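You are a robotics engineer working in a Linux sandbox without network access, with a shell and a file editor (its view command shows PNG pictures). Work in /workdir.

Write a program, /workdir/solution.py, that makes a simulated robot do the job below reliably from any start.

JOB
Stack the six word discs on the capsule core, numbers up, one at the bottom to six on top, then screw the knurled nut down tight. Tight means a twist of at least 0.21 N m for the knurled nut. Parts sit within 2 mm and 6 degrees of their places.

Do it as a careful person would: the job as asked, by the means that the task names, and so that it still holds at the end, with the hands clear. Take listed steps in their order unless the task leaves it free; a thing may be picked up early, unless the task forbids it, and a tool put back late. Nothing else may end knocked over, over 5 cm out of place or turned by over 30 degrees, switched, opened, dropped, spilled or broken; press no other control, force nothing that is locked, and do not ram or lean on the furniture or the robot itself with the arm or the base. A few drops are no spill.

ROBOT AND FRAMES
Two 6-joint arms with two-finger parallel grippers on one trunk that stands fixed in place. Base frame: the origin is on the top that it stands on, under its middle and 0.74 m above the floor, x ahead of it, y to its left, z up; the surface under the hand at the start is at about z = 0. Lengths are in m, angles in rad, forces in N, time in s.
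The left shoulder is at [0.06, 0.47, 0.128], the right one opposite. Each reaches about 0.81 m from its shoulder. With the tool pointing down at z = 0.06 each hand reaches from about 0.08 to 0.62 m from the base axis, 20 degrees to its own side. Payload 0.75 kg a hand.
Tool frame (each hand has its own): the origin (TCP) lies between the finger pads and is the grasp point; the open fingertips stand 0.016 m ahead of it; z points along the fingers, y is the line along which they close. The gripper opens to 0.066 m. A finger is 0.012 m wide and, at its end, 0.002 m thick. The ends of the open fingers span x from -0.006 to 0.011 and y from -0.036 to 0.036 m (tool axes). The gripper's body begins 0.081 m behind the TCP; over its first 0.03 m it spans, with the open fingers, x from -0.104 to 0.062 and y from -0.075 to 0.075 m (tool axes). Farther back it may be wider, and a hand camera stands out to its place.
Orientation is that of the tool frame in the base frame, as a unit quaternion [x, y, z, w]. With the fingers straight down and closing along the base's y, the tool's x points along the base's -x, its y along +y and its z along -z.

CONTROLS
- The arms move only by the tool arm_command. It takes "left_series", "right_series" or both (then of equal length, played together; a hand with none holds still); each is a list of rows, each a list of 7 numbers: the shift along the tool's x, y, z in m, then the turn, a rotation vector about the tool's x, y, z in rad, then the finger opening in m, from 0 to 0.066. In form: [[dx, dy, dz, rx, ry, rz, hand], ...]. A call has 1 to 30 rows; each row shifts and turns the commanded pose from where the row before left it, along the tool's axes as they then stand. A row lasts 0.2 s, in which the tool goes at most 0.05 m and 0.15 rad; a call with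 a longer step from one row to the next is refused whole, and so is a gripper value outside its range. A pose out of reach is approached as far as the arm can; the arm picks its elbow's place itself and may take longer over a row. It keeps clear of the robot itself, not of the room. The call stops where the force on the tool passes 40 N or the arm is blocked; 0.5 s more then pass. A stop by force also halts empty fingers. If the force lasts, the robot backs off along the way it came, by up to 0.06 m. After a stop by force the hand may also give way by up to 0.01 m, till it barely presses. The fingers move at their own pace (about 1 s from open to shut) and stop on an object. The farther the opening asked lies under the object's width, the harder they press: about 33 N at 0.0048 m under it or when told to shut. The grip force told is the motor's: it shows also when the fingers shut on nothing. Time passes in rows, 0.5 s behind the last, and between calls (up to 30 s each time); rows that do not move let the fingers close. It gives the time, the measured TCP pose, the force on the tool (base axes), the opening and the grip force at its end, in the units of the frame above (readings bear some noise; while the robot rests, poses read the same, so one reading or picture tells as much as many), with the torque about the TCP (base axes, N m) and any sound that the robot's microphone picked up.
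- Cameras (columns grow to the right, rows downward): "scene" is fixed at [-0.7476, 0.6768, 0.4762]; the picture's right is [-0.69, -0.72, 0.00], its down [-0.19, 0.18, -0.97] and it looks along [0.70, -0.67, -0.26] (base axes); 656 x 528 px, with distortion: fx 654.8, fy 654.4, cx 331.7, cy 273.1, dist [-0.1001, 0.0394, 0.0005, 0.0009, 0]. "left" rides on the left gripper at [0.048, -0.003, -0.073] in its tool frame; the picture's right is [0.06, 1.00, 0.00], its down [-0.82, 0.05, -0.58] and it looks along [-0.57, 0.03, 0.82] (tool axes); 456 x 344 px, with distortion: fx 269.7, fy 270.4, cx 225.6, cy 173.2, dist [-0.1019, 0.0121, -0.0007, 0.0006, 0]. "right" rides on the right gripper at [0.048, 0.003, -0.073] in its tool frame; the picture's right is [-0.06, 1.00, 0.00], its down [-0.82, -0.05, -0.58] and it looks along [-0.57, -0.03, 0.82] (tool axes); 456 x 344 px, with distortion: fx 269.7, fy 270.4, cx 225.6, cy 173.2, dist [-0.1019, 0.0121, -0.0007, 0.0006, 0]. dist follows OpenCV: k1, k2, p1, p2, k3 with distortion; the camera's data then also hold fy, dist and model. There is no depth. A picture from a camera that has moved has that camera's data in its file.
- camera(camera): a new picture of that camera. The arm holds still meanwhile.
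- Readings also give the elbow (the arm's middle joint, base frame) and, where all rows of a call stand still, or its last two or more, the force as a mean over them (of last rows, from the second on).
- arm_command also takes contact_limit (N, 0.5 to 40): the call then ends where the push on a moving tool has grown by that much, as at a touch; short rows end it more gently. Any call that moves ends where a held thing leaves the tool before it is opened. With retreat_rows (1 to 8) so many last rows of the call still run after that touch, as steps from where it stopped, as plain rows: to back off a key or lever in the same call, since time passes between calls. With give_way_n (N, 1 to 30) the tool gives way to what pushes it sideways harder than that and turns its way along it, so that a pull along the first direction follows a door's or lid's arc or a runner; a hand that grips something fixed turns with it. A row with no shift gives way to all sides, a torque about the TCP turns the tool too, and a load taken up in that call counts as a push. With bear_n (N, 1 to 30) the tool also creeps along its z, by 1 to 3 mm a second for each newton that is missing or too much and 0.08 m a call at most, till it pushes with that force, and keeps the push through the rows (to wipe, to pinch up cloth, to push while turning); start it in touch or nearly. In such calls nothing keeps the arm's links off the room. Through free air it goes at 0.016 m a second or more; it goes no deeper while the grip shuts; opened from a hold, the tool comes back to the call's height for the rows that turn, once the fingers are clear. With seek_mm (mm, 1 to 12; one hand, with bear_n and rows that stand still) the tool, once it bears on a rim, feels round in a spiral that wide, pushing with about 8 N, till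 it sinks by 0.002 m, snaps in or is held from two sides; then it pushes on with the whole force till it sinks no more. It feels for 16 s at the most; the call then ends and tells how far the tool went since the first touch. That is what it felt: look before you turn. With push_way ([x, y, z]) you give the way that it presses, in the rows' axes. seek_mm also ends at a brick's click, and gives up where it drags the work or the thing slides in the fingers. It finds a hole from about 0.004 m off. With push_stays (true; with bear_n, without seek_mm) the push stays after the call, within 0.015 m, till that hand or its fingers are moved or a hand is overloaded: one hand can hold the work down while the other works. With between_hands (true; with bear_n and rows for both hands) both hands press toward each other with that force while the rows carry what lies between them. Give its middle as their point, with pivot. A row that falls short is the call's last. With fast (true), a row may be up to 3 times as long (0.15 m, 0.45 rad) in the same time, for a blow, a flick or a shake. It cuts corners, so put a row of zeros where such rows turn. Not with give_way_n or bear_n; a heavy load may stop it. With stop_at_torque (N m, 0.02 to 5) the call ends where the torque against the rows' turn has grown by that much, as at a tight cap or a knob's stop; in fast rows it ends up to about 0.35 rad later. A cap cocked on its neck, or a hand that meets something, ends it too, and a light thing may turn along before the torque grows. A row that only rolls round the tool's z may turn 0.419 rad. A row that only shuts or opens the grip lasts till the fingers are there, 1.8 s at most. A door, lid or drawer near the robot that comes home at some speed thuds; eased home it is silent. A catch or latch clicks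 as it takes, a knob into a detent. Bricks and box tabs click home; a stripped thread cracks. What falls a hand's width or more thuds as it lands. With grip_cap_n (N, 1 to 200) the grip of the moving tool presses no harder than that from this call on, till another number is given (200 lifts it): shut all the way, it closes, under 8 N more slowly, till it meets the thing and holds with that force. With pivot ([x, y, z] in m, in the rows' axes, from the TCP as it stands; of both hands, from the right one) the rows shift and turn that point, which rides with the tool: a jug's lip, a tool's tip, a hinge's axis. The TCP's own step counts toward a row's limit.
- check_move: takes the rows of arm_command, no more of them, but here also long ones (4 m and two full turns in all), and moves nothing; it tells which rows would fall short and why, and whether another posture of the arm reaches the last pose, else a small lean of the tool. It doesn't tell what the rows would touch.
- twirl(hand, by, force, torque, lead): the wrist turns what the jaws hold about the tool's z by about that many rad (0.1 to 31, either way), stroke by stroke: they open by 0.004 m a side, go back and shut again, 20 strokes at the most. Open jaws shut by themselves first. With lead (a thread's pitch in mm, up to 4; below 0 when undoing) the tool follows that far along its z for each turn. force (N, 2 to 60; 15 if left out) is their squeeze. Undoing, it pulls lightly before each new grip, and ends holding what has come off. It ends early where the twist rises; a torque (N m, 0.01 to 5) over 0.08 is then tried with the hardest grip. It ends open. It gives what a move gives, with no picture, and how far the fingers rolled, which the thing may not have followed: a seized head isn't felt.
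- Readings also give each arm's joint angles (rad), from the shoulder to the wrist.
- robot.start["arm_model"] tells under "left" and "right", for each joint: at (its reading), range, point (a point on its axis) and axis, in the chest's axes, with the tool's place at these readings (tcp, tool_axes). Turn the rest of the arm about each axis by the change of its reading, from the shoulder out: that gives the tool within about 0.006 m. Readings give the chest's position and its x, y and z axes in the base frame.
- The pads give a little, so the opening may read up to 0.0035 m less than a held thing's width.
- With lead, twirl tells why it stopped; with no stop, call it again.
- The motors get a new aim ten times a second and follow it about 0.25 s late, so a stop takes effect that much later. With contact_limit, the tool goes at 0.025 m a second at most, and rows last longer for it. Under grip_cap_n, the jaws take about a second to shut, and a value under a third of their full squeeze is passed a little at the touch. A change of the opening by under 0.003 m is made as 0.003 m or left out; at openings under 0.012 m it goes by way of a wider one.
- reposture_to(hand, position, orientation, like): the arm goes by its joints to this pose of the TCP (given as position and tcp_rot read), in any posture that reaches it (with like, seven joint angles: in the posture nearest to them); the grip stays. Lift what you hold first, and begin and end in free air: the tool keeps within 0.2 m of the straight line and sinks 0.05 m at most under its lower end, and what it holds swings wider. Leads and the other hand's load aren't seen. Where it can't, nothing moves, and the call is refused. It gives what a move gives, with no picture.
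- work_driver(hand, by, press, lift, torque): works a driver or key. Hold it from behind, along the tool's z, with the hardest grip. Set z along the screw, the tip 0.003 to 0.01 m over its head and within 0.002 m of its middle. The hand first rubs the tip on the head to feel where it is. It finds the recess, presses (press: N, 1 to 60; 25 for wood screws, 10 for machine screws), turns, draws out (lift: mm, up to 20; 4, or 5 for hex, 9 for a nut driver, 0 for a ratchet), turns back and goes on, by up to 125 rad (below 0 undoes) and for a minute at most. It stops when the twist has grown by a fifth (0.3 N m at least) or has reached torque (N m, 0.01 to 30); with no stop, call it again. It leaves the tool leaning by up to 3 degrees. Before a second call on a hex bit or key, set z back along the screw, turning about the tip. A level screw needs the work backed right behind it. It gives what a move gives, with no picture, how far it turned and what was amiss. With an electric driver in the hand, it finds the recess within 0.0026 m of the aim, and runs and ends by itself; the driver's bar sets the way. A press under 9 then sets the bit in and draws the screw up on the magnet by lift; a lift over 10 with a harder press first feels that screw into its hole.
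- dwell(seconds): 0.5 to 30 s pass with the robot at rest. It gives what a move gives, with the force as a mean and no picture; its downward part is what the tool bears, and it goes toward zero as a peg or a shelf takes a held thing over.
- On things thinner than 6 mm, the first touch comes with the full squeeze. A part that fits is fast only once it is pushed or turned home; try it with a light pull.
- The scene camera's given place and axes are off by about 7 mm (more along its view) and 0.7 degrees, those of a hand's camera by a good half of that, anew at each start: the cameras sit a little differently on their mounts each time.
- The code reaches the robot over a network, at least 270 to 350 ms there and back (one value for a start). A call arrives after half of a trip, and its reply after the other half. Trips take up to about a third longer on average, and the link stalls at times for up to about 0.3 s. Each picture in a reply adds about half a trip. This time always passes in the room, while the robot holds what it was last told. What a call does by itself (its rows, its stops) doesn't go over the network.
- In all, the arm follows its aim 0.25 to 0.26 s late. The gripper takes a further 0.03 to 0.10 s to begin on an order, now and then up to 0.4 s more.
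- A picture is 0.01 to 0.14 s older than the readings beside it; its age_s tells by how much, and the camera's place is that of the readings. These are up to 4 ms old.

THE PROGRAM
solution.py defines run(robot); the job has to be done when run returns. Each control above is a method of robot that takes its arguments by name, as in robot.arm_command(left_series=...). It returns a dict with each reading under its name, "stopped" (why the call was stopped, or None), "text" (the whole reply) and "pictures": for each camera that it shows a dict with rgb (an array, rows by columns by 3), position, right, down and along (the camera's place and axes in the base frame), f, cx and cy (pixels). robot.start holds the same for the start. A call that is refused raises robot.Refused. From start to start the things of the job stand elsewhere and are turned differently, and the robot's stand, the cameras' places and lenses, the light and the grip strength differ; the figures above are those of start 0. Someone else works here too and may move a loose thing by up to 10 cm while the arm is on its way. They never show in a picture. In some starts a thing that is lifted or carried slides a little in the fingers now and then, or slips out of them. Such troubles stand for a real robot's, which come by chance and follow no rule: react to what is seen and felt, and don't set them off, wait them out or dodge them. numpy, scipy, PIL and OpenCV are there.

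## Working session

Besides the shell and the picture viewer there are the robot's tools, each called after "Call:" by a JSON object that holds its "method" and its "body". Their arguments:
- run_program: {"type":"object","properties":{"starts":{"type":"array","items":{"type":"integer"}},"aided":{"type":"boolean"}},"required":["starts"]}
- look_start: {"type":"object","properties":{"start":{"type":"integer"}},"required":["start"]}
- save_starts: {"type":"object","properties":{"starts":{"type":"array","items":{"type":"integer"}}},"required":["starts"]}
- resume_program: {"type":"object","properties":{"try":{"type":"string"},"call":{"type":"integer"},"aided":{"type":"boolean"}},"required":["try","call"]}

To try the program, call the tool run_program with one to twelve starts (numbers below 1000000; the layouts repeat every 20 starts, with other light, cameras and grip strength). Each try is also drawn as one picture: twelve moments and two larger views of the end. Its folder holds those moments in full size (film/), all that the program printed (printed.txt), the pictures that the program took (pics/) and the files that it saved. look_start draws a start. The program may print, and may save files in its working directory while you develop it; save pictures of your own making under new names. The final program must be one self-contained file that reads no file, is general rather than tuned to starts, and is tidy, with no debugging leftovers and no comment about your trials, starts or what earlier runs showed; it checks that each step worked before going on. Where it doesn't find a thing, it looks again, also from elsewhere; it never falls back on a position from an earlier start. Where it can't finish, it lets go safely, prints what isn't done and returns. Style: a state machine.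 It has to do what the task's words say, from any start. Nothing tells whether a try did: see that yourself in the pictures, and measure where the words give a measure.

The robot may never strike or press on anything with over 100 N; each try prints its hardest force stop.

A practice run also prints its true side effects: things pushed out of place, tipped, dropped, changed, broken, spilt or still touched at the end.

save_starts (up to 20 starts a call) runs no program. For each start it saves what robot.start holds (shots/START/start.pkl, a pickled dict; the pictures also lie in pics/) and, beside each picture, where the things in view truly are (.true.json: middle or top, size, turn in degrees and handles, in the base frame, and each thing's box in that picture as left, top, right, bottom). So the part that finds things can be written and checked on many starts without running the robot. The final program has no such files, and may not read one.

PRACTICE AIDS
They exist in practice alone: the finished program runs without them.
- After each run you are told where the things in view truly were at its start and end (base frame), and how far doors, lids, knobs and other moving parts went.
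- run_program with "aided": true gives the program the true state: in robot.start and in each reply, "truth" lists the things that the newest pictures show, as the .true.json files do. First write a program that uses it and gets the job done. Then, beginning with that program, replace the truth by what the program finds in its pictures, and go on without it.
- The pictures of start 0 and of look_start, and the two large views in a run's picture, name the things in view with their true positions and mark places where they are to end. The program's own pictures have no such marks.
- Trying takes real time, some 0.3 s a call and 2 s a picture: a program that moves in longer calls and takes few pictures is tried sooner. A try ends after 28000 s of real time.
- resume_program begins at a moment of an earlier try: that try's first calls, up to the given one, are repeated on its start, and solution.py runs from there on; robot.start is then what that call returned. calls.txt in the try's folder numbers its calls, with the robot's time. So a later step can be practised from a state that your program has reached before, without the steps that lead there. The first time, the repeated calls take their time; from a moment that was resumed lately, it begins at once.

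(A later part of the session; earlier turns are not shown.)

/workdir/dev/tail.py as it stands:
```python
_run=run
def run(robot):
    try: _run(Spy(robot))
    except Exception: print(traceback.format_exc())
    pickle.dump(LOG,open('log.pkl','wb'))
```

```bash
cd /workdir && cat dev/build.py && cat src/10_head.py src/20_vision.py
```

```text
import sys,glob
# usage: build.py [final | extra dev files...]
parts=sorted(glob.glob('/workdir/src/*.py'))
s=''.join(open(p).read() for p in parts)
if sys.argv[1:]!=['final']:
    for f in ['dev/trace.py']+sys.argv[1:]+['dev/tail.py']: s+='\n\n'+open('/workdir/'+f).read()
open('/workdir/solution.py','w').write(s)
"""Stack the six word discs on the capsule core, then screw the knurled nut down tight.

The hand cameras find every part by fitting its outline. Each grasp and each placement is
measured against the fingers in the same picture, so errors of the arm's readings drop out.
Lengths are in metres and angles in radians.
"""
from dataclasses import dataclass
from enum import Enum, auto

import cv2
import numpy as np
from scipy.spatial.transform import Rotation

UP = np.array([0.0, 0.0, 1.0])

# The parts. Discs go by their numbers, one to six; the leaflet gives the colour of each.
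NUT = 7
DISC_HUES = {1: 42.0, 2: 275.0, 3: 213.0, 4: 130.0, 5: 345.0}
GREY_DISC = 6
DISC_RADIUS, DISC_THICKNESS, HOLE_RADIUS = 0.015, 0.003, 0.0042
NUT_RADIUS, NUT_HEIGHT = 0.014, 0.014
NUT_FLAT_RADIUS, KNURL_RADIUS, NUT_BEVEL = 0.0126, 0.0138, 0.0011
CORE_SEAT, CORE_TIP, SHAFT_RADIUS = 0.021, 0.048, 0.004

# The gripper: widest opening, fingertips ahead of the TCP, and the outline of a fingertip
# as (x, y beyond the pad's face, z) in the tool frame.
WIDE_OPEN = 0.066
FINGERTIP = 0.016
FINGER_OUTLINE = np.array([[0.0099, 0.0053, 0.008], [0.0088, 0.0001, 0.016],
                           [-0.0016, 0.0001, 0.016], [-0.0038, 0.0001, 0.0038]])

# The arms: a row's longest step, the longest span from shoulder to wrist that is used, the joints'
# dead bands (the shoulder's for each metre of reach) and the least turn worth asking of each.
MOST_ROWS, ROW_SHIFT, ROW_TURN, ROW_ROLL = 30, 0.048, 0.12, 0.4
LONGEST_STRETCH = 0.597
DEAD_BANDS = np.array([0.0062, 0.056, 0.013, 0.010, 0.009, 0.008])
LEAST_TURNS = np.array([0.001, 0.002, 0.003, 0.005, 0.005, 0.01])
TOUCH_FORCE, BEARING_FORCE, PRESSING_FORCE = 6.0, 7.0, 14.0

# Pictures: the least detail of a printed face at two distances, the support for a usable fit and
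# for a clear one, and the part of the table that is searched (x from, x to, y from, y to).
PRINT_DISTANCES, LEAST_PRINT = (0.1, 0.4), (0.185, 0.09)
LEAST_SUPPORT, CLEAR_SUPPORT = 0.55, 0.75
WORK_AREA = (-0.08, 0.5, -0.56, 0.56)

# The job: where the left hand waits (the right one opposite), the height of the TCP in transit,
# the span from shoulder to wrist that leaves room for corrections, and the tries for each part.
PARKING = np.array([0.24, 0.38, 0.22])
TRANSIT_HEIGHT = 0.09
EASY_STRETCH, MOST_LEAN = 0.585, 0.5
MOST_TRIES, MOST_APPROACHES = 10, 8

# Grasps: the opening before one, and the middle of the part's top face in the tool frame, for a
# disc on its post, a disc flat on the table and the nut. A held disc looks nearer to the camera than
# it is, by this much in the base frame for the left hand.
PICK_OPENING = 0.048
POST_HOLD, TABLE_HOLD, NUT_HOLD = np.array([[0.0025, 0.0, 0.0095], [0.0025, 0.0, 0.012], [0.0015, 0.0, 0.005]])
DISC_OFFSET = np.array([-0.0003, 0.0009, 0.0])

# Screwing: the nut's top when just set on and when seated, the TCP's height meanwhile, the wrist's
# swing to either side, the squeezes (N), and the twists (N m) that tell of seating, that count as
# tight, that are aimed at, and that the wrist's friction adds to a reading.
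NUT_STARTED, NUT_SEATED, SCREWING_HEIGHT = 0.0606, 0.0536, 0.0605
WRIST_SWING, MOST_STROKES = 2.7, 16
LIGHT_SQUEEZE, FULL_SQUEEZE = 15, 200
SEATING_TWIST, TIGHT_TWIST, AIMED_TWIST, WRIST_FRICTION = 0.08, 0.21, 0.3, 0.05


# ---------------------------------------------------------------- geometry

def turn(vector):
    return cv2.Rodrigues(np.asarray(vector, float))[0]


def turn_vector(matrix):
    return Rotation.from_matrix(matrix).as_rotvec()


def proper(matrix):
    """The rotation nearest to a matrix of rounded readings."""
    return Rotation.from_matrix(matrix).as_matrix()


def unit(vectors):
    return vectors / np.maximum(np.linalg.norm(vectors, axis=-1, keepdims=True), 1e-12)


def swing_onto(direction, goal):
    """The least rotation that takes one unit vector onto another."""
    axis = np.cross(direction, goal)
    return turn(unit(axis) * np.arctan2(np.linalg.norm(axis), direction @ goal))


def flat_distance(a, b):
    return float(np.hypot(a[0] - b[0], a[1] - b[1]))


def wrap(angle):
    return (angle + np.pi) % (2 * np.pi) - np.pi


def slant(axes):
    """The angle between a part's own z axis and the vertical."""
    return float(np.arccos(np.clip(axes[2, 2], -1, 1)))


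def ring(radius, z=0.0, sides=48, y=0.0):
    angles = np.arange(sides) * 2 * np.pi / sides
    return np.c_[radius * np.cos(angles), y + radius * np.sin(angles), np.full(sides, z)]


def prism(radius, bottom, top, sides=48, y=0.0):
    return np.vstack([ring(radius, bottom, sides, y), ring(radius, top, sides, y)])


def box(xs, ys, zs):
    return np.array([[x, y, z] for x in xs for y in ys for z in zs])


@dataclass
class Pose:
    position: np.ndarray
    axes: np.ndarray

    def place(self, points):
        return self.position + points @ self.axes.T

    def local(self, points):
        return (points - self.position) @ self.axes

    def carry(self, other):
        return Pose(self.place(other.position), self.axes @ other.axes)

    def relative(self, other):
        return Pose(self.local(other.position), self.axes.T @ other.axes)


def upright(position, yaw=0.0):
    return Pose(np.asarray(position, float), turn(UP * yaw))


# The holder of the core, about the core's axis on the table: plate, flange, hex collar; bolts.
HOLDER_SOLIDS = [box((-0.012, 0.012), (-0.044, 0.044), (0.0, 0.003)), prism(0.026, 0.0, 0.008),
                 prism(0.02656, 0.008, 0.0182, 6)]
BOLT_PLACE = 0.0342
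HOLDER_BOLTS = [ring(0.0045, 0.006, 24, y) for y in (-BOLT_PLACE, BOLT_PLACE)]


def part_height(part):
    return NUT_HEIGHT if part == NUT else DISC_THICKNESS


def part_radius(part):
    return NUT_RADIUS if part == NUT else DISC_RADIUS


def part_solid(part):
    """A disc or the nut, about the middle of its top face."""
    return prism(part_radius(part), -part_height(part), 0.0)


def part_name(part):
    return "the knurled nut" if part == NUT else f"disc {part}"


# ---------------------------------------------------------------- pictures

class Picture:
    """A hand camera's picture, with the poses of the camera and the tool when it was taken."""

    def __init__(self, data, camera, tool, gap):
        self.image = np.asarray(data["rgb"], np.float32)
        self.crisp = self.image - cv2.GaussianBlur(self.image, (0, 0), 3.0)
        self.focal = np.array([data["f"], data.get("fy", data["f"])], float)
        self.centre = np.array([data["cx"], data["cy"]], float)
        self.lens = np.array(data.get("dist", np.zeros(5)), float)
        self.camera, self.tool, self.gap = camera, tool, gap
        brightness = self.image.mean(axis=2)
        bright = brightness > 0.65 * np.percentile(brightness, 90)
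        self.white = np.median(self.image[bright], axis=0)
        self.level = float(self.white.mean())
        self.grain = float(np.percentile(np.linalg.norm(self.crisp[bright], axis=1), 30))
        self.fingers = self.mask([])
        for side in (1, -1):
            a, b, c, d = self.project(tool.place(finger_outline(gap, side)))
            wedge = np.array([b + 900 * unit(a - b), b, c, c + 900 * unit(d - c)])
            cv2.fillConvexPoly(self.fingers, np.round(wedge).astype(np.int32), 1)
        self.fingers = cv2.dilate(self.fingers, np.ones((7, 7), np.uint8))

    def project(self, points):
        local = self.camera.local(points)
        depth = np.maximum(local[..., 2], 0.01)
        x, y = np.clip(local[..., 0] / depth, -1.5, 1.5), np.clip(local[..., 1] / depth, -1.5, 1.5)
        k1, k2, p1, p2, k3 = self.lens
        r = x * x + y * y
        gain = 1 + r * (k1 + r * (k2 + r * k3))
        u = x * gain + 2 * p1 * x * y + p2 * (r + 2 * x * x)
        v = y * gain + p1 * (r + 2 * y * y) + 2 * p2 * x * y
        return np.stack([u, v], axis=-1) * self.focal + self.centre

    def pixel_size(self, point):
        return float(self.camera.local(point)[2] / self.focal[0])

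    def sample(self, pixels, crisp=False):
        """The colours at these pixels; if crisp, less the soft shading around them."""
        grid = pixels.astype(np.float32).reshape(pixels.shape[0], -1, 2)
        values = cv2.remap(self.crisp if crisp else self.image, grid, None, cv2.INTER_LINEAR, borderMode=cv2.BORDER_REPLICATE)
        return values.reshape(pixels.shape[:-1] + (3,))

    def mask(self, solids, margin=0):
        """The pixels that these convex solids cover."""
        covered = np.zeros(self.image.shape[:2], np.uint8)
        for solid in solids:
            hull = cv2.convexHull(np.round(self.project(solid) * 16).astype(np.int32))
            cv2.fillConvexPoly(covered, hull, 1, shift=4)
        return cv2.dilate(covered, np.ones((2 * margin + 1,) * 2, np.uint8))

    def shows(self, pixels, hidden):
        """Which of these pixels lie in the picture and outside the mask."""
        height, width = hidden.shape
        u, v = np.round(pixels[..., 0]).astype(int), np.round(pixels[..., 1]).astype(int)
        inside = (u > 2) & (u < width - 3) & (v > 2) & (v < height - 3)
        return inside & (hidden[np.clip(v, 0, height - 1), np.clip(u, 0, width - 1)] == 0)

    def outline(self, pose, solid, spacing=2.5):
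        """Points on a convex solid's outline, in its own frame, with their outward normals."""
        pixels = self.project(pose.place(solid))
        first = cv2.convexHull(pixels.astype(np.float32), returnPoints=False).ravel()
        second = np.roll(first, -1)
        sides = pixels[second] - pixels[first]
        lengths = np.maximum(np.linalg.norm(sides, axis=1), 1e-6)
        ends = np.cumsum(lengths)
        along = np.linspace(0, ends[-1], int(np.clip(ends[-1] / spacing, 24, 200)), endpoint=False)
        side = np.searchsorted(ends, along, side="right")
        share = (1 - (ends[side] - along) / lengths[side])[:, None]
        normals = unit(sides[side][:, ::-1] * [1, -1])
        return solid[first[side]] * (1 - share) + solid[second[side]] * share, normals

    def edges(self, pixels, normals, reach, polarity):
        """The offset of the edge along each normal, and its contrast.

        Polarity 1 asks for an edge that is brighter outside, -1 darker outside, 0 for any.
        """
        steps = np.arange(-reach - 1.5, reach + 1.51, 0.5)
        lines = pixels[:, None] + steps[None, :, None] * normals[:, None]
        sideways = normals[:, None, ::-1] * [1, -1]
        profile = sum(self.sample(lines + shift * sideways) for shift in (-1, 0, 1)) / 3
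        change, steps = profile[:, 3:] - profile[:, :-3], (steps[3:] + steps[:-3]) / 2
        polarity = np.broadcast_to(polarity, len(pixels))[:, None]
        slope = np.where(polarity == 0, np.linalg.norm(change, axis=2) / np.sqrt(3),
                         change.mean(axis=2) * polarity)
        peaks = (slope[:, 1:-1] >= slope[:, :-2]) & (slope[:, 1:-1] >= slope[:, 2:])
        merit = np.where(peaks, slope[:, 1:-1], 0) * np.exp(-0.5 * (steps[1:-1] / reach) ** 2)
        best, rows = merit.argmax(axis=1) + 1, np.arange(len(pixels))
        before, peak, after = (slope[rows, best + k] for k in (-1, 0, 1))
        fraction = (after - before) / np.maximum(2 * (2 * peak - before - after), 1e-6)
        contrast = np.where(merit.max(axis=1) > 0, peak, 0) / self.level
        return steps[best] + 0.5 * np.clip(fraction, -1, 1), contrast

    def plan_view(self, z, cell, hidden):
        """The picture laid out on the level z: its points, their colours and which are seen."""
        x, y, height = self.camera.position - z * UP
        span = 1.35 * height
        xs = np.arange(max(WORK_AREA[0], x - span), min(WORK_AREA[1], x + span), cell)
        ys = np.arange(max(WORK_AREA[2], y - span), min(WORK_AREA[3], y + span), cell)
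        points = np.stack(np.broadcast_arrays(xs[None], ys[:, None], z), axis=-1)
        pixels = self.project(points)
        seen = self.shows(pixels, hidden) & (np.hypot(points[..., 0] - x, points[..., 1] - y) < span)
        return points, self.sample(pixels), seen


def camera_pose(data):
    return Pose(np.array(data["position"]), proper(np.array([data["right"], data["down"], data["along"]]).T))


def finger_outline(gap, side):
    return (FINGER_OUTLINE + [0, gap / 2, 0]) * [1, side, 1]


def strongest(score, least, spacing, most):
    """The row and column of the highest local peaks of a score map."""
    peaks = (score >= cv2.dilate(score, np.ones((spacing, spacing), np.uint8))) & (score > least)
    return sorted(zip(*np.nonzero(peaks)), key=lambda cell: -score[cell])[:most]


@dataclass
class Fit:
    pose: Pose
    support: float   # the share of the visible outline that lies on an edge
    visible: float   # the share of the outline that is in view


def slide_onto_edges(picture, pose, contour, reach):
    """Shift a model across the view to where most of its outline lies on edges."""
    points, normals, polarity, _ = contour(pose)
    if len(points) < 12:
        return pose
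    pixels = picture.project(pose.place(points))
    steps = np.arange(-reach, reach + 0.1, 1.5)
    shifts = np.stack(np.meshgrid(steps, steps), axis=-1).reshape(-1, 1, 2)
    change = picture.sample(pixels + shifts + 1.5 * normals) - picture.sample(pixels + shifts - 1.5 * normals)
    slope = np.where(polarity == 0, np.linalg.norm(change, axis=2) / np.sqrt(3), change.mean(axis=2) * polarity)
    best = shifts[np.tanh(slope / (0.15 * picture.level)).mean(axis=1).argmax(), 0]
    shift = picture.camera.axes[:, :2] @ best * picture.pixel_size(pose.position)
    return Pose(pose.position + shift, pose.axes)


def fit_contour(picture, pose, contour, reaches, shift_slack, turn_slack, least_contrast):
    """Move a model until its outline lies on the picture's edges.

    contour(pose) gives the visible outline's points, normals and polarities, and its share of
    the whole. The slacks tell how far the model may plausibly be from the pose given.
    """
    guess = pose
    stiffness = 1 / np.r_[np.broadcast_to(shift_slack, 3), np.broadcast_to(turn_slack, 3)] ** 2
    for reach in reaches:
        points, normals, polarity, visible = contour(pose)
        if len(points) < 12:
            return Fit(pose, 0.0, 0.0)
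        pixels = picture.project(pose.place(points))
        offsets, contrast = picture.edges(pixels, normals, reach, polarity)
        targets = pixels + offsets[:, None] * normals
        trust = np.clip(contrast / least_contrast - 0.7, 0, 1)
        for _ in range(4):
            world = pose.place(points)
            pixels = picture.project(world)
            miss = ((targets - pixels) * normals).sum(axis=1)
            slopes = np.stack([((picture.project(world + 1e-5 * axis) - pixels) * normals).sum(axis=1) / 1e-5
                               for axis in np.eye(3)], axis=1)
            slopes = np.hstack([slopes, np.cross(world - pose.position, slopes)])
            weights = trust / (1 + (miss / (0.25 * reach)) ** 2)
            drift = np.r_[pose.position - guess.position, turn_vector(pose.axes @ guess.axes.T)]
            step = np.linalg.solve(slopes.T @ (slopes * weights[:, None]) + np.diag(stiffness),
                                   slopes.T @ (weights * miss) - stiffness * drift)
            pose = Pose(pose.position + step[:3], turn(step[3:]) @ pose.axes)
    return Fit(pose, float(np.mean((contrast > least_contrast) & (np.abs(miss) < 0.9))), visible)


# ---------------------------------------------------------------- what the pictures show

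def fit_fingers(picture):
    """Where the fingertips, and so the tool, truly are in the picture."""
    def contour(pose):
        points, normals = [], []
        for side in (1, -1):
            corners = finger_outline(picture.gap, side)
            pixels = picture.project(pose.place(corners))
            for k in range(3):
                share = np.linspace(0.14, 0.86, 16)[:, None]
                points.append(corners[k] * (1 - share) + corners[k + 1] * share)
                normals.append(np.tile(unit(pixels[k + 1] - pixels[k])[::-1] * [-side, side], (16, 1)))
        return np.vstack(points), np.vstack(normals), np.ones(96), 1.0

    fits = []
    for farther in (0.0, -0.005, 0.005, -0.01, 0.01):
        guess = Pose(picture.tool.position + farther * picture.camera.axes[:, 2], picture.tool.axes)
        guess = slide_onto_edges(picture, guess, contour, 30)
        fits.append(fit_contour(picture, guess, contour, (7, 5, 3, 2, 2), 0.01, 0.008, 0.08))
    return max(fits, key=lambda fit: fit.support)


def fit_holder(picture, pose, top, covers, turn_slack, search):
    """Fit the core's holder, which is stacked up to the height top; covers are solids in front of it."""
    def contour(pose):
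        hidden = picture.fingers | picture.mask(covers + [pose.place(prism(DISC_RADIUS, CORE_SEAT, top))], 4)
        solids = [pose.place(solid) for solid in HOLDER_SOLIDS]
        body = picture.mask(solids)
        collar = picture.mask(solids[1:] + [pose.place(prism(SHAFT_RADIUS, 0, CORE_TIP, 12))], 2)
        pieces, whole = [], 0
        for solid, polarity in [(s, 1) for s in HOLDER_SOLIDS] + [(b, -1) for b in HOLDER_BOLTS]:
            points, normals = picture.outline(pose, solid)
            pixels = picture.project(pose.place(points))
            beside = np.clip(pixels + 2 * normals, 3, np.array(body.shape[::-1]) - 4)
            outer = picture.shows(beside, body if polarity > 0 else collar)
            keep = outer & picture.shows(pixels, hidden)
            pieces.append((points[keep], normals[keep], np.full(keep.sum(), polarity)))
            whole += outer.sum()
        points, normals, polarity = (np.concatenate(column) for column in zip(*pieces))
        return points, normals, polarity, len(points) / max(whole, len(points), 1)

    pose = slide_onto_edges(picture, pose, contour, search / picture.pixel_size(pose.position))
    return fit_contour(picture, pose, contour, (7, 5, 3, 2, 2), 0.02, turn_slack, 0.05)


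def holder_guesses(picture):
    """Rough poses of dark things that are shaped like the holder."""
    cell = 0.002
    points, colours, seen = picture.plan_view(0.008, cell, picture.fingers)
    darkness = (np.clip((0.5 - colours.mean(axis=2) / picture.level) / 0.12, -1, 1) * seen).astype(np.float32)
    x, y = np.meshgrid(np.arange(-30, 31) * cell, np.arange(-30, 31) * cell)
    yaws, scores = np.radians(np.arange(0, 180, 12)), []
    for yaw in yaws:
        across, along = x * np.cos(yaw) + y * np.sin(yaw), y * np.cos(yaw) - x * np.sin(yaw)
        beyond = np.minimum(np.hypot(x, y) - 0.026, np.maximum(abs(across) - 0.012, abs(along) - 0.044))
        inner, outer = (beyond < -0.001) & (np.hypot(x, y) > 0.019), (beyond > 0.004) & (beyond < 0.012)
        scores.append(cv2.filter2D(darkness, -1, inner / inner.sum() - outer / outer.sum(),
                                   borderType=cv2.BORDER_CONSTANT))
    scores = np.array(scores)
    return [upright(points[peak] * [1, 1, 0], yaws[scores[:, peak[0], peak[1]].argmax()])
            for peak in strongest(scores.max(axis=0), 0.8, 15, 4)]


def find_holder(picture, top=CORE_SEAT, known=None):
    """The best fit of the holder, or None; near a place where it is known to be, less has to show."""
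    fits = []
    for guess in holder_guesses(picture) + [known] * bool(known):
        fit = fit_holder(picture, guess, top, [], (0.03, 0.03, 0.2), 0.012)
        fit = fit_holder(picture, fit.pose, top, [], (0.03, 0.03, 0.1), 0.0)
        expected = known and flat_distance(fit.pose.position, known.position) < 0.025
        if (fit.support > (0.62 if expected else 0.7) and fit.visible > (0.45 if expected else 0.6)
                and abs(fit.pose.position[2]) < 0.04 and slant(fit.pose.axes) < 0.2):
            fits.append(fit)
    return max(fits, key=lambda fit: fit.support * fit.visible, default=None)


def part_contour(picture, part, pose, hidden):
    """The rims of a part's top face, and the lower edges of its walls where these show."""
    bevel = NUT_BEVEL if part == NUT else 0.0
    radius, height = KNURL_RADIUS if part == NUT else DISC_RADIUS, part_height(part)
    points, normals = picture.outline(pose, prism(radius, bevel - height, -bevel))
    wall = points[:, 2] < -bevel - 0.001
    pieces = [picture.outline(pose, ring(radius, -bevel)), (points[wall], normals[wall]),
              picture.outline(pose, ring(NUT_FLAT_RADIUS if part == NUT else HOLE_RADIUS))]
    if part != NUT:
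        points, normals = picture.outline(pose, ring(HOLE_RADIUS, -height))
        sight = pose.local(picture.camera.position) - points
        through = np.linalg.norm((points + sight * height / sight[:, 2:])[:, :2], axis=1) < HOLE_RADIUS
        pieces.append((points[through], normals[through]))
    points, normals = (np.concatenate(column) for column in zip(*pieces))
    keep = picture.shows(picture.project(pose.place(points)), hidden)
    return points[keep], normals[keep], np.zeros(keep.sum()), keep.mean()


def search_part(picture, part, pose, hidden, across, along, grain=0.8):
    """Try a part within these distances across and along the line of sight.

    Gives the best place at each distance from the camera, the best of them first.
    """
    points, normals, _, visible = part_contour(picture, part, pose, hidden)
    if len(points) < 12:
        return [Fit(pose, 0.0, 0.0)]
    size, sight = picture.pixel_size(pose.position), unit(pose.position - picture.camera.position)
    middle = picture.project(pose.position)
    spokes = picture.project(pose.place(points)) - middle
    distance = np.linalg.norm(pose.position - picture.camera.position)
    step = max(grain, across / size / 12)
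    steps = np.arange(-int(across / size / step), int(across / size / step) + 1) * step
    shifts, fits = np.stack(np.meshgrid(steps, steps), axis=-1).reshape(-1, 1, 2), []
    for farther in np.linspace(-along, along, 2 * int(along / distance * np.abs(spokes).max() / grain) + 3):
        pixels = middle + spokes * distance / (distance + farther) + shifts
        inner, on, outer = (picture.sample(pixels + offset * normals, True) for offset in (-1.2, 0, 1.2))
        contrast = (cv2.blur(outer - inner, (3, 1)) ** 2).sum(axis=2)
        if part == NUT:
            contrast += 2 * ((outer + inner - 2 * on) ** 2).sum(axis=2)
        score = np.tanh(np.sqrt(contrast) / (0.035 * picture.level + 6 * picture.grain)).mean(axis=1)
        shift = picture.camera.axes[:, :2] @ shifts[score.argmax(), 0] * size * (1 + farther / distance)
        fits.append(Fit(Pose(pose.position + sight * farther + shift, pose.axes), float(score.max()), visible))
    return sorted(fits, key=lambda fit: -fit.support)


def fit_part(picture, part, pose, hidden, across, along, turn_slack=0.01):
    """Fit a disc or the nut near this pose of its top face."""
    guesses = [fit.pose for fit in search_part(picture, part, pose, hidden, across, along)[:3]]
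    if part == NUT:
        size = picture.pixel_size(guesses[0].position)
        return search_part(picture, part, guesses[0], hidden, 1.6 * size, 8 * size, 0.2)[0]
    return max((fit_contour(picture, guess, lambda pose: part_contour(picture, part, pose, hidden),
                            (2, 1.5, 1.5), 0.003, turn_slack, 0.02) for guess in guesses + [pose]),
               key=lambda fit: fit.support)


def fit_held(picture, part, pose):
    """Fit a part in the fingers, where it may have slid, or swung about the line of the pinch."""
    fit = fit_part(picture, part, pose, picture.fingers, 0.003, 0.003, 0.1)
    if fit.support > CLEAR_SUPPORT:
        return fit
    swung = [fit_part(picture, part, Pose(pose.position, turn(picture.tool.axes[:, 1] * swing) @ pose.axes),
                      picture.fingers, 0.008, 0.01, 0.1) for swing in (0.0, -0.2, 0.2, -0.4, 0.4)]
    return max([fit] + swung, key=lambda fit: fit.support - 0.2 * np.linalg.norm(turn_vector(fit.pose.axes @ pose.axes.T)))


def read_face(picture, pose, hidden):
    """The colour of a round face against the table's white, and whether it bears print."""
    pixels = picture.project(pose.place(np.vstack([ring(r) for r in np.linspace(0.0058, 0.0118, 6)])))
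    seen = picture.shows(pixels, hidden).reshape(6, -1)
    if seen.mean() < 0.2:
        return np.zeros(3), False
    colours = picture.sample(pixels).reshape(6, -1, 3) / picture.white
    shade = colours.mean(axis=2)
    detail = np.abs(shade - (np.roll(shade, 3, axis=1) + np.roll(shade, -3, axis=1)) / 2)
    colour = np.median(colours[seen], axis=0)
    least = np.interp(np.linalg.norm(pose.position - picture.camera.position), PRINT_DISTANCES, LEAST_PRINT)
    return colour, bool(np.percentile(detail[seen], 80) > least * max(colour.mean(), 0.05))


def stands_alone(picture, pose, colour, hidden):
    """Whether a nut of this colour at this pose is a thing of its own.

    A drawing has lines around it, and a corner of the stand is as dark as much of its surroundings.
    """
    around = (picture.mask([pose.place(prism(0.024, -0.016, 0.002))])
              > (picture.mask([pose.place(prism(0.0155, -0.0145, 0.0))], 3) | hidden))
    detail = np.linalg.norm(cv2.GaussianBlur(picture.crisp, (0, 0), 0.7), axis=2)
    return (around.sum() > 20 and np.percentile(detail[around], 75) < 0.05 * picture.level
            and max(colour.max(), np.percentile(picture.image[around], 25) / picture.level) > 0.45)


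def disc_by_colour(colour):
    """The number of the coloured disc that has this colour; None for a grey."""
    hue, saturation, _ = cv2.cvtColor(np.float32([[colour]]), cv2.COLOR_RGB2HSV)[0, 0]
    if saturation < 0.2:
        return None
    return min(DISC_HUES, key=lambda disc: abs(wrap(np.radians(hue - DISC_HUES[disc]))))


def round_spots(picture, hidden):
    """Rough poses of whatever is round and about as wide as a disc, best first."""
    level = 0.014
    cell = float(np.clip(0.005 * (picture.camera.position[2] - level), 0.0008, 0.0014))
    points, colours, seen = picture.plan_view(level, cell, hidden)
    colours = cv2.GaussianBlur(colours / picture.level, (0, 0), 0.8)
    dx, dy = (cv2.Sobel(colours, cv2.CV_32F, *order, scale=0.125) for order in ((1, 0), (0, 1)))
    weight = (seen / ((dx * dx + dy * dy).sum(axis=2) + 0.025 ** 2)).astype(np.float32)
    cosine, sine = (dx * dx - dy * dy).sum(axis=2) * weight, (2 * dx * dy).sum(axis=2) * weight
    half = int(0.021 / cell)
    x, y = np.meshgrid(np.arange(-half, half + 1) * cell, np.arange(-half, half + 1) * cell)
    radii, scores, bearing = np.arange(0.0125, 0.0181, 0.0011), [], 2 * np.arctan2(y, x)
    for radius in radii:
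        band = np.exp(-0.5 * ((np.hypot(x, y) - radius) / 0.0006) ** 2)
        scores.append(sum(cv2.filter2D(field, -1, band * wave / band.sum(), borderType=cv2.BORDER_CONSTANT)
                          for field, wave in ((cosine, np.cos(bearing)), (sine, np.sin(bearing)))))
    return [points[peak] for peak in strongest(np.max(scores, axis=0), 0.25, int(0.016 / cell), 14)]


@dataclass
class Sighting:
    part: int
    pose: Pose
    printed: bool
    eye: np.ndarray


def identify(picture, point, hidden, across, nut_support=0.7):
    """The disc or nut whose top face lies about this far across the view from a point, or None."""
    eye = picture.camera.position
    depth = 0.17 * np.linalg.norm(point - eye)
    fit = fit_part(picture, GREY_DISC, upright(point), hidden, across, depth)
    colour, printed = read_face(picture, fit.pose, hidden)
    part = disc_by_colour(colour) or (GREY_DISC if printed and fit.support > 0.7 else NUT)
    if part == NUT:
        fit = fit_part(picture, NUT, upright(point), hidden, max(across, 0.008), depth)
        colour, printed = read_face(picture, fit.pose, hidden)
        if fit.support < nut_support or printed or not stands_alone(picture, fit.pose, colour, hidden):
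            return None
    underside = fit.pose.position[2] - part_height(part)
    if fit.support < LEAST_SUPPORT or fit.visible < 0.6 or colour.max() < 0.15 or not -0.02 < underside < 0.045:
        return None
    return Sighting(part, fit.pose, printed, eye)


def find_parts(picture, hidden):
    """Sightings of the discs and the nut that the picture shows."""
    found = [identify(picture, point, hidden, 0.002) for point in round_spots(picture, hidden)]
    return [sighting for sighting in found if sighting]
```

```bash
cd /workdir && cat src/30_arm.py
```

```text
# ---------------------------------------------------------------- the arms

class Trouble(Exception):
    """A step did not work; the message tells what was seen or felt."""


class Chain:
    """The kinematics of one arm, by its six driven joints."""

    def __init__(self, model, chest):
        self.driven = [k for k, axis in enumerate(model["axis"]) if any(axis)]
        self.tool = Pose(np.array(model["tcp"]) + chest, proper(np.array(model["tool_axes"]).T))
        self.signs = np.r_[np.ones(5), np.sign(model["axis"][-1] @ self.tool.axes[:, 2])]
        self.rest = self.angles(model["at"])
        self.points = np.array(model["point"])[self.driven] + chest
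        self.axes = unit(np.array(model["axis"])[self.driven]) * self.signs[:, None]
        self.lowest, self.highest = np.sort(np.array(model["range"])[self.driven].T * self.signs, axis=0)
        self.shoulder = self.points[1]
        self.wrist = self.tool.local(self.points[4])

    def angles(self, readings):
        """The driven joints' angles; the last one counts about the tool's z."""
        return np.array(readings)[self.driven] * self.signs

    def room(self, angles):
        """How far the joint nearest to its limit is from it."""
        return float(np.minimum(angles - self.lowest, self.highest - angles).min())

    def forward(self, angles):
        """The tool's pose, and how it moves and turns with each joint."""
        link, axes, points = Pose(np.zeros(3), np.eye(3)), [], []
        for axis, point, angle in zip(self.axes, self.points, angles - self.rest):
            axes.append(link.axes @ axis)
            points.append(link.place(point))
            swing = turn(axis * angle)
            link = link.carry(Pose(point - swing @ point, swing))
        pose = link.carry(self.tool)
        return pose, np.hstack([np.cross(axes, pose.position - np.array(points)), axes]).T

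    def inverse(self, pose, angles):
        for _ in range(40):
            now, slopes = self.forward(angles)
            miss = np.r_[pose.position - now.position, turn_vector(pose.axes @ now.axes.T)]
            step = np.linalg.solve(slopes.T @ slopes + 1e-7 * np.eye(6), slopes.T @ miss)
            angles = angles + step * min(1, 0.25 / max(np.abs(step).max(), 1e-9))
            if np.abs(step).max() < 1e-6:
                break
        return angles

    def stretch(self, pose):
        return float(np.linalg.norm(pose.place(self.wrist) - self.shoulder))

    def within_reach(self, pose):
        """This pose, drawn toward the shoulder as far as the arm needs."""
        span = pose.place(self.wrist) - self.shoulder
        flat = np.hypot(span[0], span[1])
        room = np.sqrt(max(LONGEST_STRETCH ** 2 - span[2] ** 2, 0.0))
        return Pose(pose.position - span * [1, 1, 0] * max(0.0, 1 - room / flat), pose.axes)


def between(start, goal, pace, least=0):
    """Poses on the straight way from start to goal, at most a row's step apart."""
    shift, swing = goal.position - start.position, turn_vector(goal.axes @ start.axes.T)
    count = int(np.ceil(max(np.linalg.norm(shift) / pace, np.linalg.norm(swing) / ROW_TURN, least) - 1e-6))
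    return [Pose(start.position + shift * share, turn(swing * share) @ start.axes)
            for share in np.linspace(0, 1, count + 1)[1:]]


class Arm:
    """One arm with its gripper and camera.

    The hand truly leans a few degrees from its readings. Its pose is given with that lean taken
    out, as far as the pictures have told it.
    """

    def __init__(self, robot, side):
        self.robot, self.side = robot, side
        self.outward = 1 if side == "left" else -1
        self.chain = Chain(robot.start["arm_model"][side], np.array(robot.start["chest position"]))
        self.opening, self.tilt, self.mounts = WIDE_OPEN, np.eye(3), []
        self.read(robot.start)
        self.forget_command()
        self.mount = self.pose.relative(camera_pose(robot.camera(camera=side)["pictures"][side]))

    @property
    def pose(self):
        return Pose(self.reading.position, self.tilt @ self.reading.axes)

    def read(self, reply):
        self.reading = Pose(np.array(reply[f"{self.side}_position"]),
                            Rotation.from_quat(reply[f"{self.side}_tcp_rot"]).as_matrix())
        self.angles = self.chain.inverse(self.reading, self.chain.angles(reply[f"{self.side}_joint angles"]))
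        self.gap = reply[f"{self.side}_finger_gap"]
        self.force = np.array(reply[f"{self.side}_contact_force"])
        self.moment = np.array(reply[f"{self.side}_moment"])

    def forget_command(self):
        self.command, self.pushing = self.angles, np.full(6, 0.5)

    def look(self):
        data = self.robot.camera(camera=self.side)["pictures"][self.side]
        if self.opening == WIDE_OPEN and len(self.mounts) < 3:
            self.calibrate(Picture(data, self.pose.carry(self.mount), self.pose, self.gap))
        return Picture(data, self.pose.carry(self.mount), self.pose, self.gap)

    def calibrate(self, picture):
        """Learn the camera's place on the hand from a picture of the open fingers."""
        fit = fit_fingers(picture)
        if fit.support > 0.9:
            middle = FINGER_OUTLINE.mean(axis=0) * [1, 0, 1]
            self.mounts.append(self.mount.position + middle - picture.tool.local(fit.pose.place(middle)))
            self.mount = Pose(np.median(self.mounts, axis=0), self.mount.axes)

    def level(self, seen):
        """Learn the hand's lean from a thing that stands upright; gives that thing's pose anew."""
        local = self.pose.relative(seen)
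        self.tilt = swing_onto(seen.axes[:, 2], UP) @ self.tilt
        return self.pose.carry(local)

    def stance(self, lean=0.0):
        """Fingers down and closing along x, leaning away from the shoulder by this much."""
        return turn(UP * -self.outward * np.pi / 2) @ turn([0, -lean, 0]) @ np.diag([-1.0, 1.0, -1.0])

    def dead_bands(self, pose):
        bands = DEAD_BANDS.copy()
        bands[1] *= flat_distance(pose.position, self.chain.shoulder)
        return bands

    def send(self, commands, rest=0, **options):
        """Play joint commands as rows; gives the reason of a stop, or None."""
        aim, rows = self.chain.forward(self.command)[0], []
        for command in commands:
            for pose in between(aim, self.chain.forward(command)[0], ROW_SHIFT, 1):
                step = aim.relative(pose)
                rows.append([*step.position.tolist(), *turn_vector(step.axes).tolist(), self.opening])
                aim = pose
            self.pushing = np.clip(self.pushing + (command - self.command) / self.dead_bands(aim), 0, 1)
            self.command = command
        rows += [[0.0] * 6 + [self.opening]] * rest
        return self.play(rows, **options)

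    def play(self, rows, **options):
        for first in range(0, len(rows), MOST_ROWS):
            reply = self.robot.arm_command(**{f"{self.side}_series": rows[first:first + MOST_ROWS]}, **options)
            self.read(reply)
            if reply["stopped"] or "out of reach" in reply["text"]:
                self.forget_command()
                return reply["stopped"] or f"a pose is out of the {self.side} arm's reach"
        return None

    def glide(self, goals, pace, **options):
        """Go along straight lines through these poses; gives the reason of a stop, or None.

        A joint only moves once its command has crossed a dead band of friction, so the command
        is led ahead on the side toward which the joint is to move. At each corner the arm is
        given time to arrive.
        """
        angles, pushing, start, commands = self.angles, self.pushing, self.reading, []
        lead = self.command - angles + (1 - pushing) * self.dead_bands(start)
        for goal in goals:
            goal = Pose(goal.position, self.tilt.T @ goal.axes)
            for pose in between(start, goal, pace):
                wanted = self.chain.inverse(self.chain.within_reach(pose), angles)
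                if self.chain.room(wanted) < min(0.02, self.chain.room(self.angles) - 0.01):
                    raise Trouble(f"the {self.side} arm cannot take a pose on its way")
                moving = np.abs(wanted - angles) > LEAST_TURNS
                pushing = np.where(moving, wanted > angles, pushing)
                offset = lead - (1 - pushing) * self.dead_bands(pose)
                if not commands:
                    commands.append(angles + offset)
                angles = np.where(moving, wanted, angles)
                commands.append(angles + offset)
            commands += commands[-1:] * 2 * bool(between(start, goal, pace))
            start = goal
        return self.send(commands[:-1], **options)

    def go(self, *goals, pace=0.025):
        stop = self.glide(goals, pace)
        if stop:
            raise Trouble(stop)

    def travel(self, goal):
        """Go to a pose, by a way that leads over all that lies on the table."""
        first, last = (Pose(np.r_[pose.position[:2], max(pose.position[2], TRANSIT_HEIGHT)], pose.axes)
                       for pose in (self.pose, goal))
        unwound = Pose(first.position, first.axes @ turn(UP * (np.clip(self.angles[5], -1.5, 1.5) - self.angles[5])))
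        self.go(first, unwound, last, goal)

    def park(self):
        self.travel(Pose(PARKING * [1, self.outward, 1], self.stance()))

    def nudge(self, shift, rows=1):
        """Shift the command a little."""
        aim = self.chain.forward(self.command)[0]
        stop = self.send([self.chain.inverse(self.chain.within_reach(Pose(aim.position + shift * share, aim.axes)), self.command)
                          for share in np.arange(1, rows + 1) / rows])
        if stop:
            raise Trouble(stop)

    def settle(self, position, across, along):
        """Correct by the readings until the TCP is this near to a place, across and in height."""
        for _ in range(8):
            miss = position - self.pose.position
            off = np.array([np.hypot(miss[0], miss[1]) / across] * 2 + [abs(miss[2]) / along])
            if off.max() < 1:
                return True
            if self.force[2] > BEARING_FORCE and miss[2] < -along:
                break
            self.nudge(np.clip(miss, -0.004, 0.004) * (off > 0.5))
        return False

    def roll(self, angle, step=ROW_ROLL, rest=0, **options):
        """Turn the wrist alone; gives the reason of a stop, or None."""
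        count = max(1, int(np.ceil(abs(angle) / step)))
        self.command = self.command + np.eye(6)[5] * angle
        rows = [[0.0] * 5 + [angle / count, self.opening]] * count + [[0.0] * 6 + [self.opening]] * rest
        return self.play(rows, **options)

    def grip(self, opening, **options):
        self.opening = opening
        self.send([], rest=1, **options)
```

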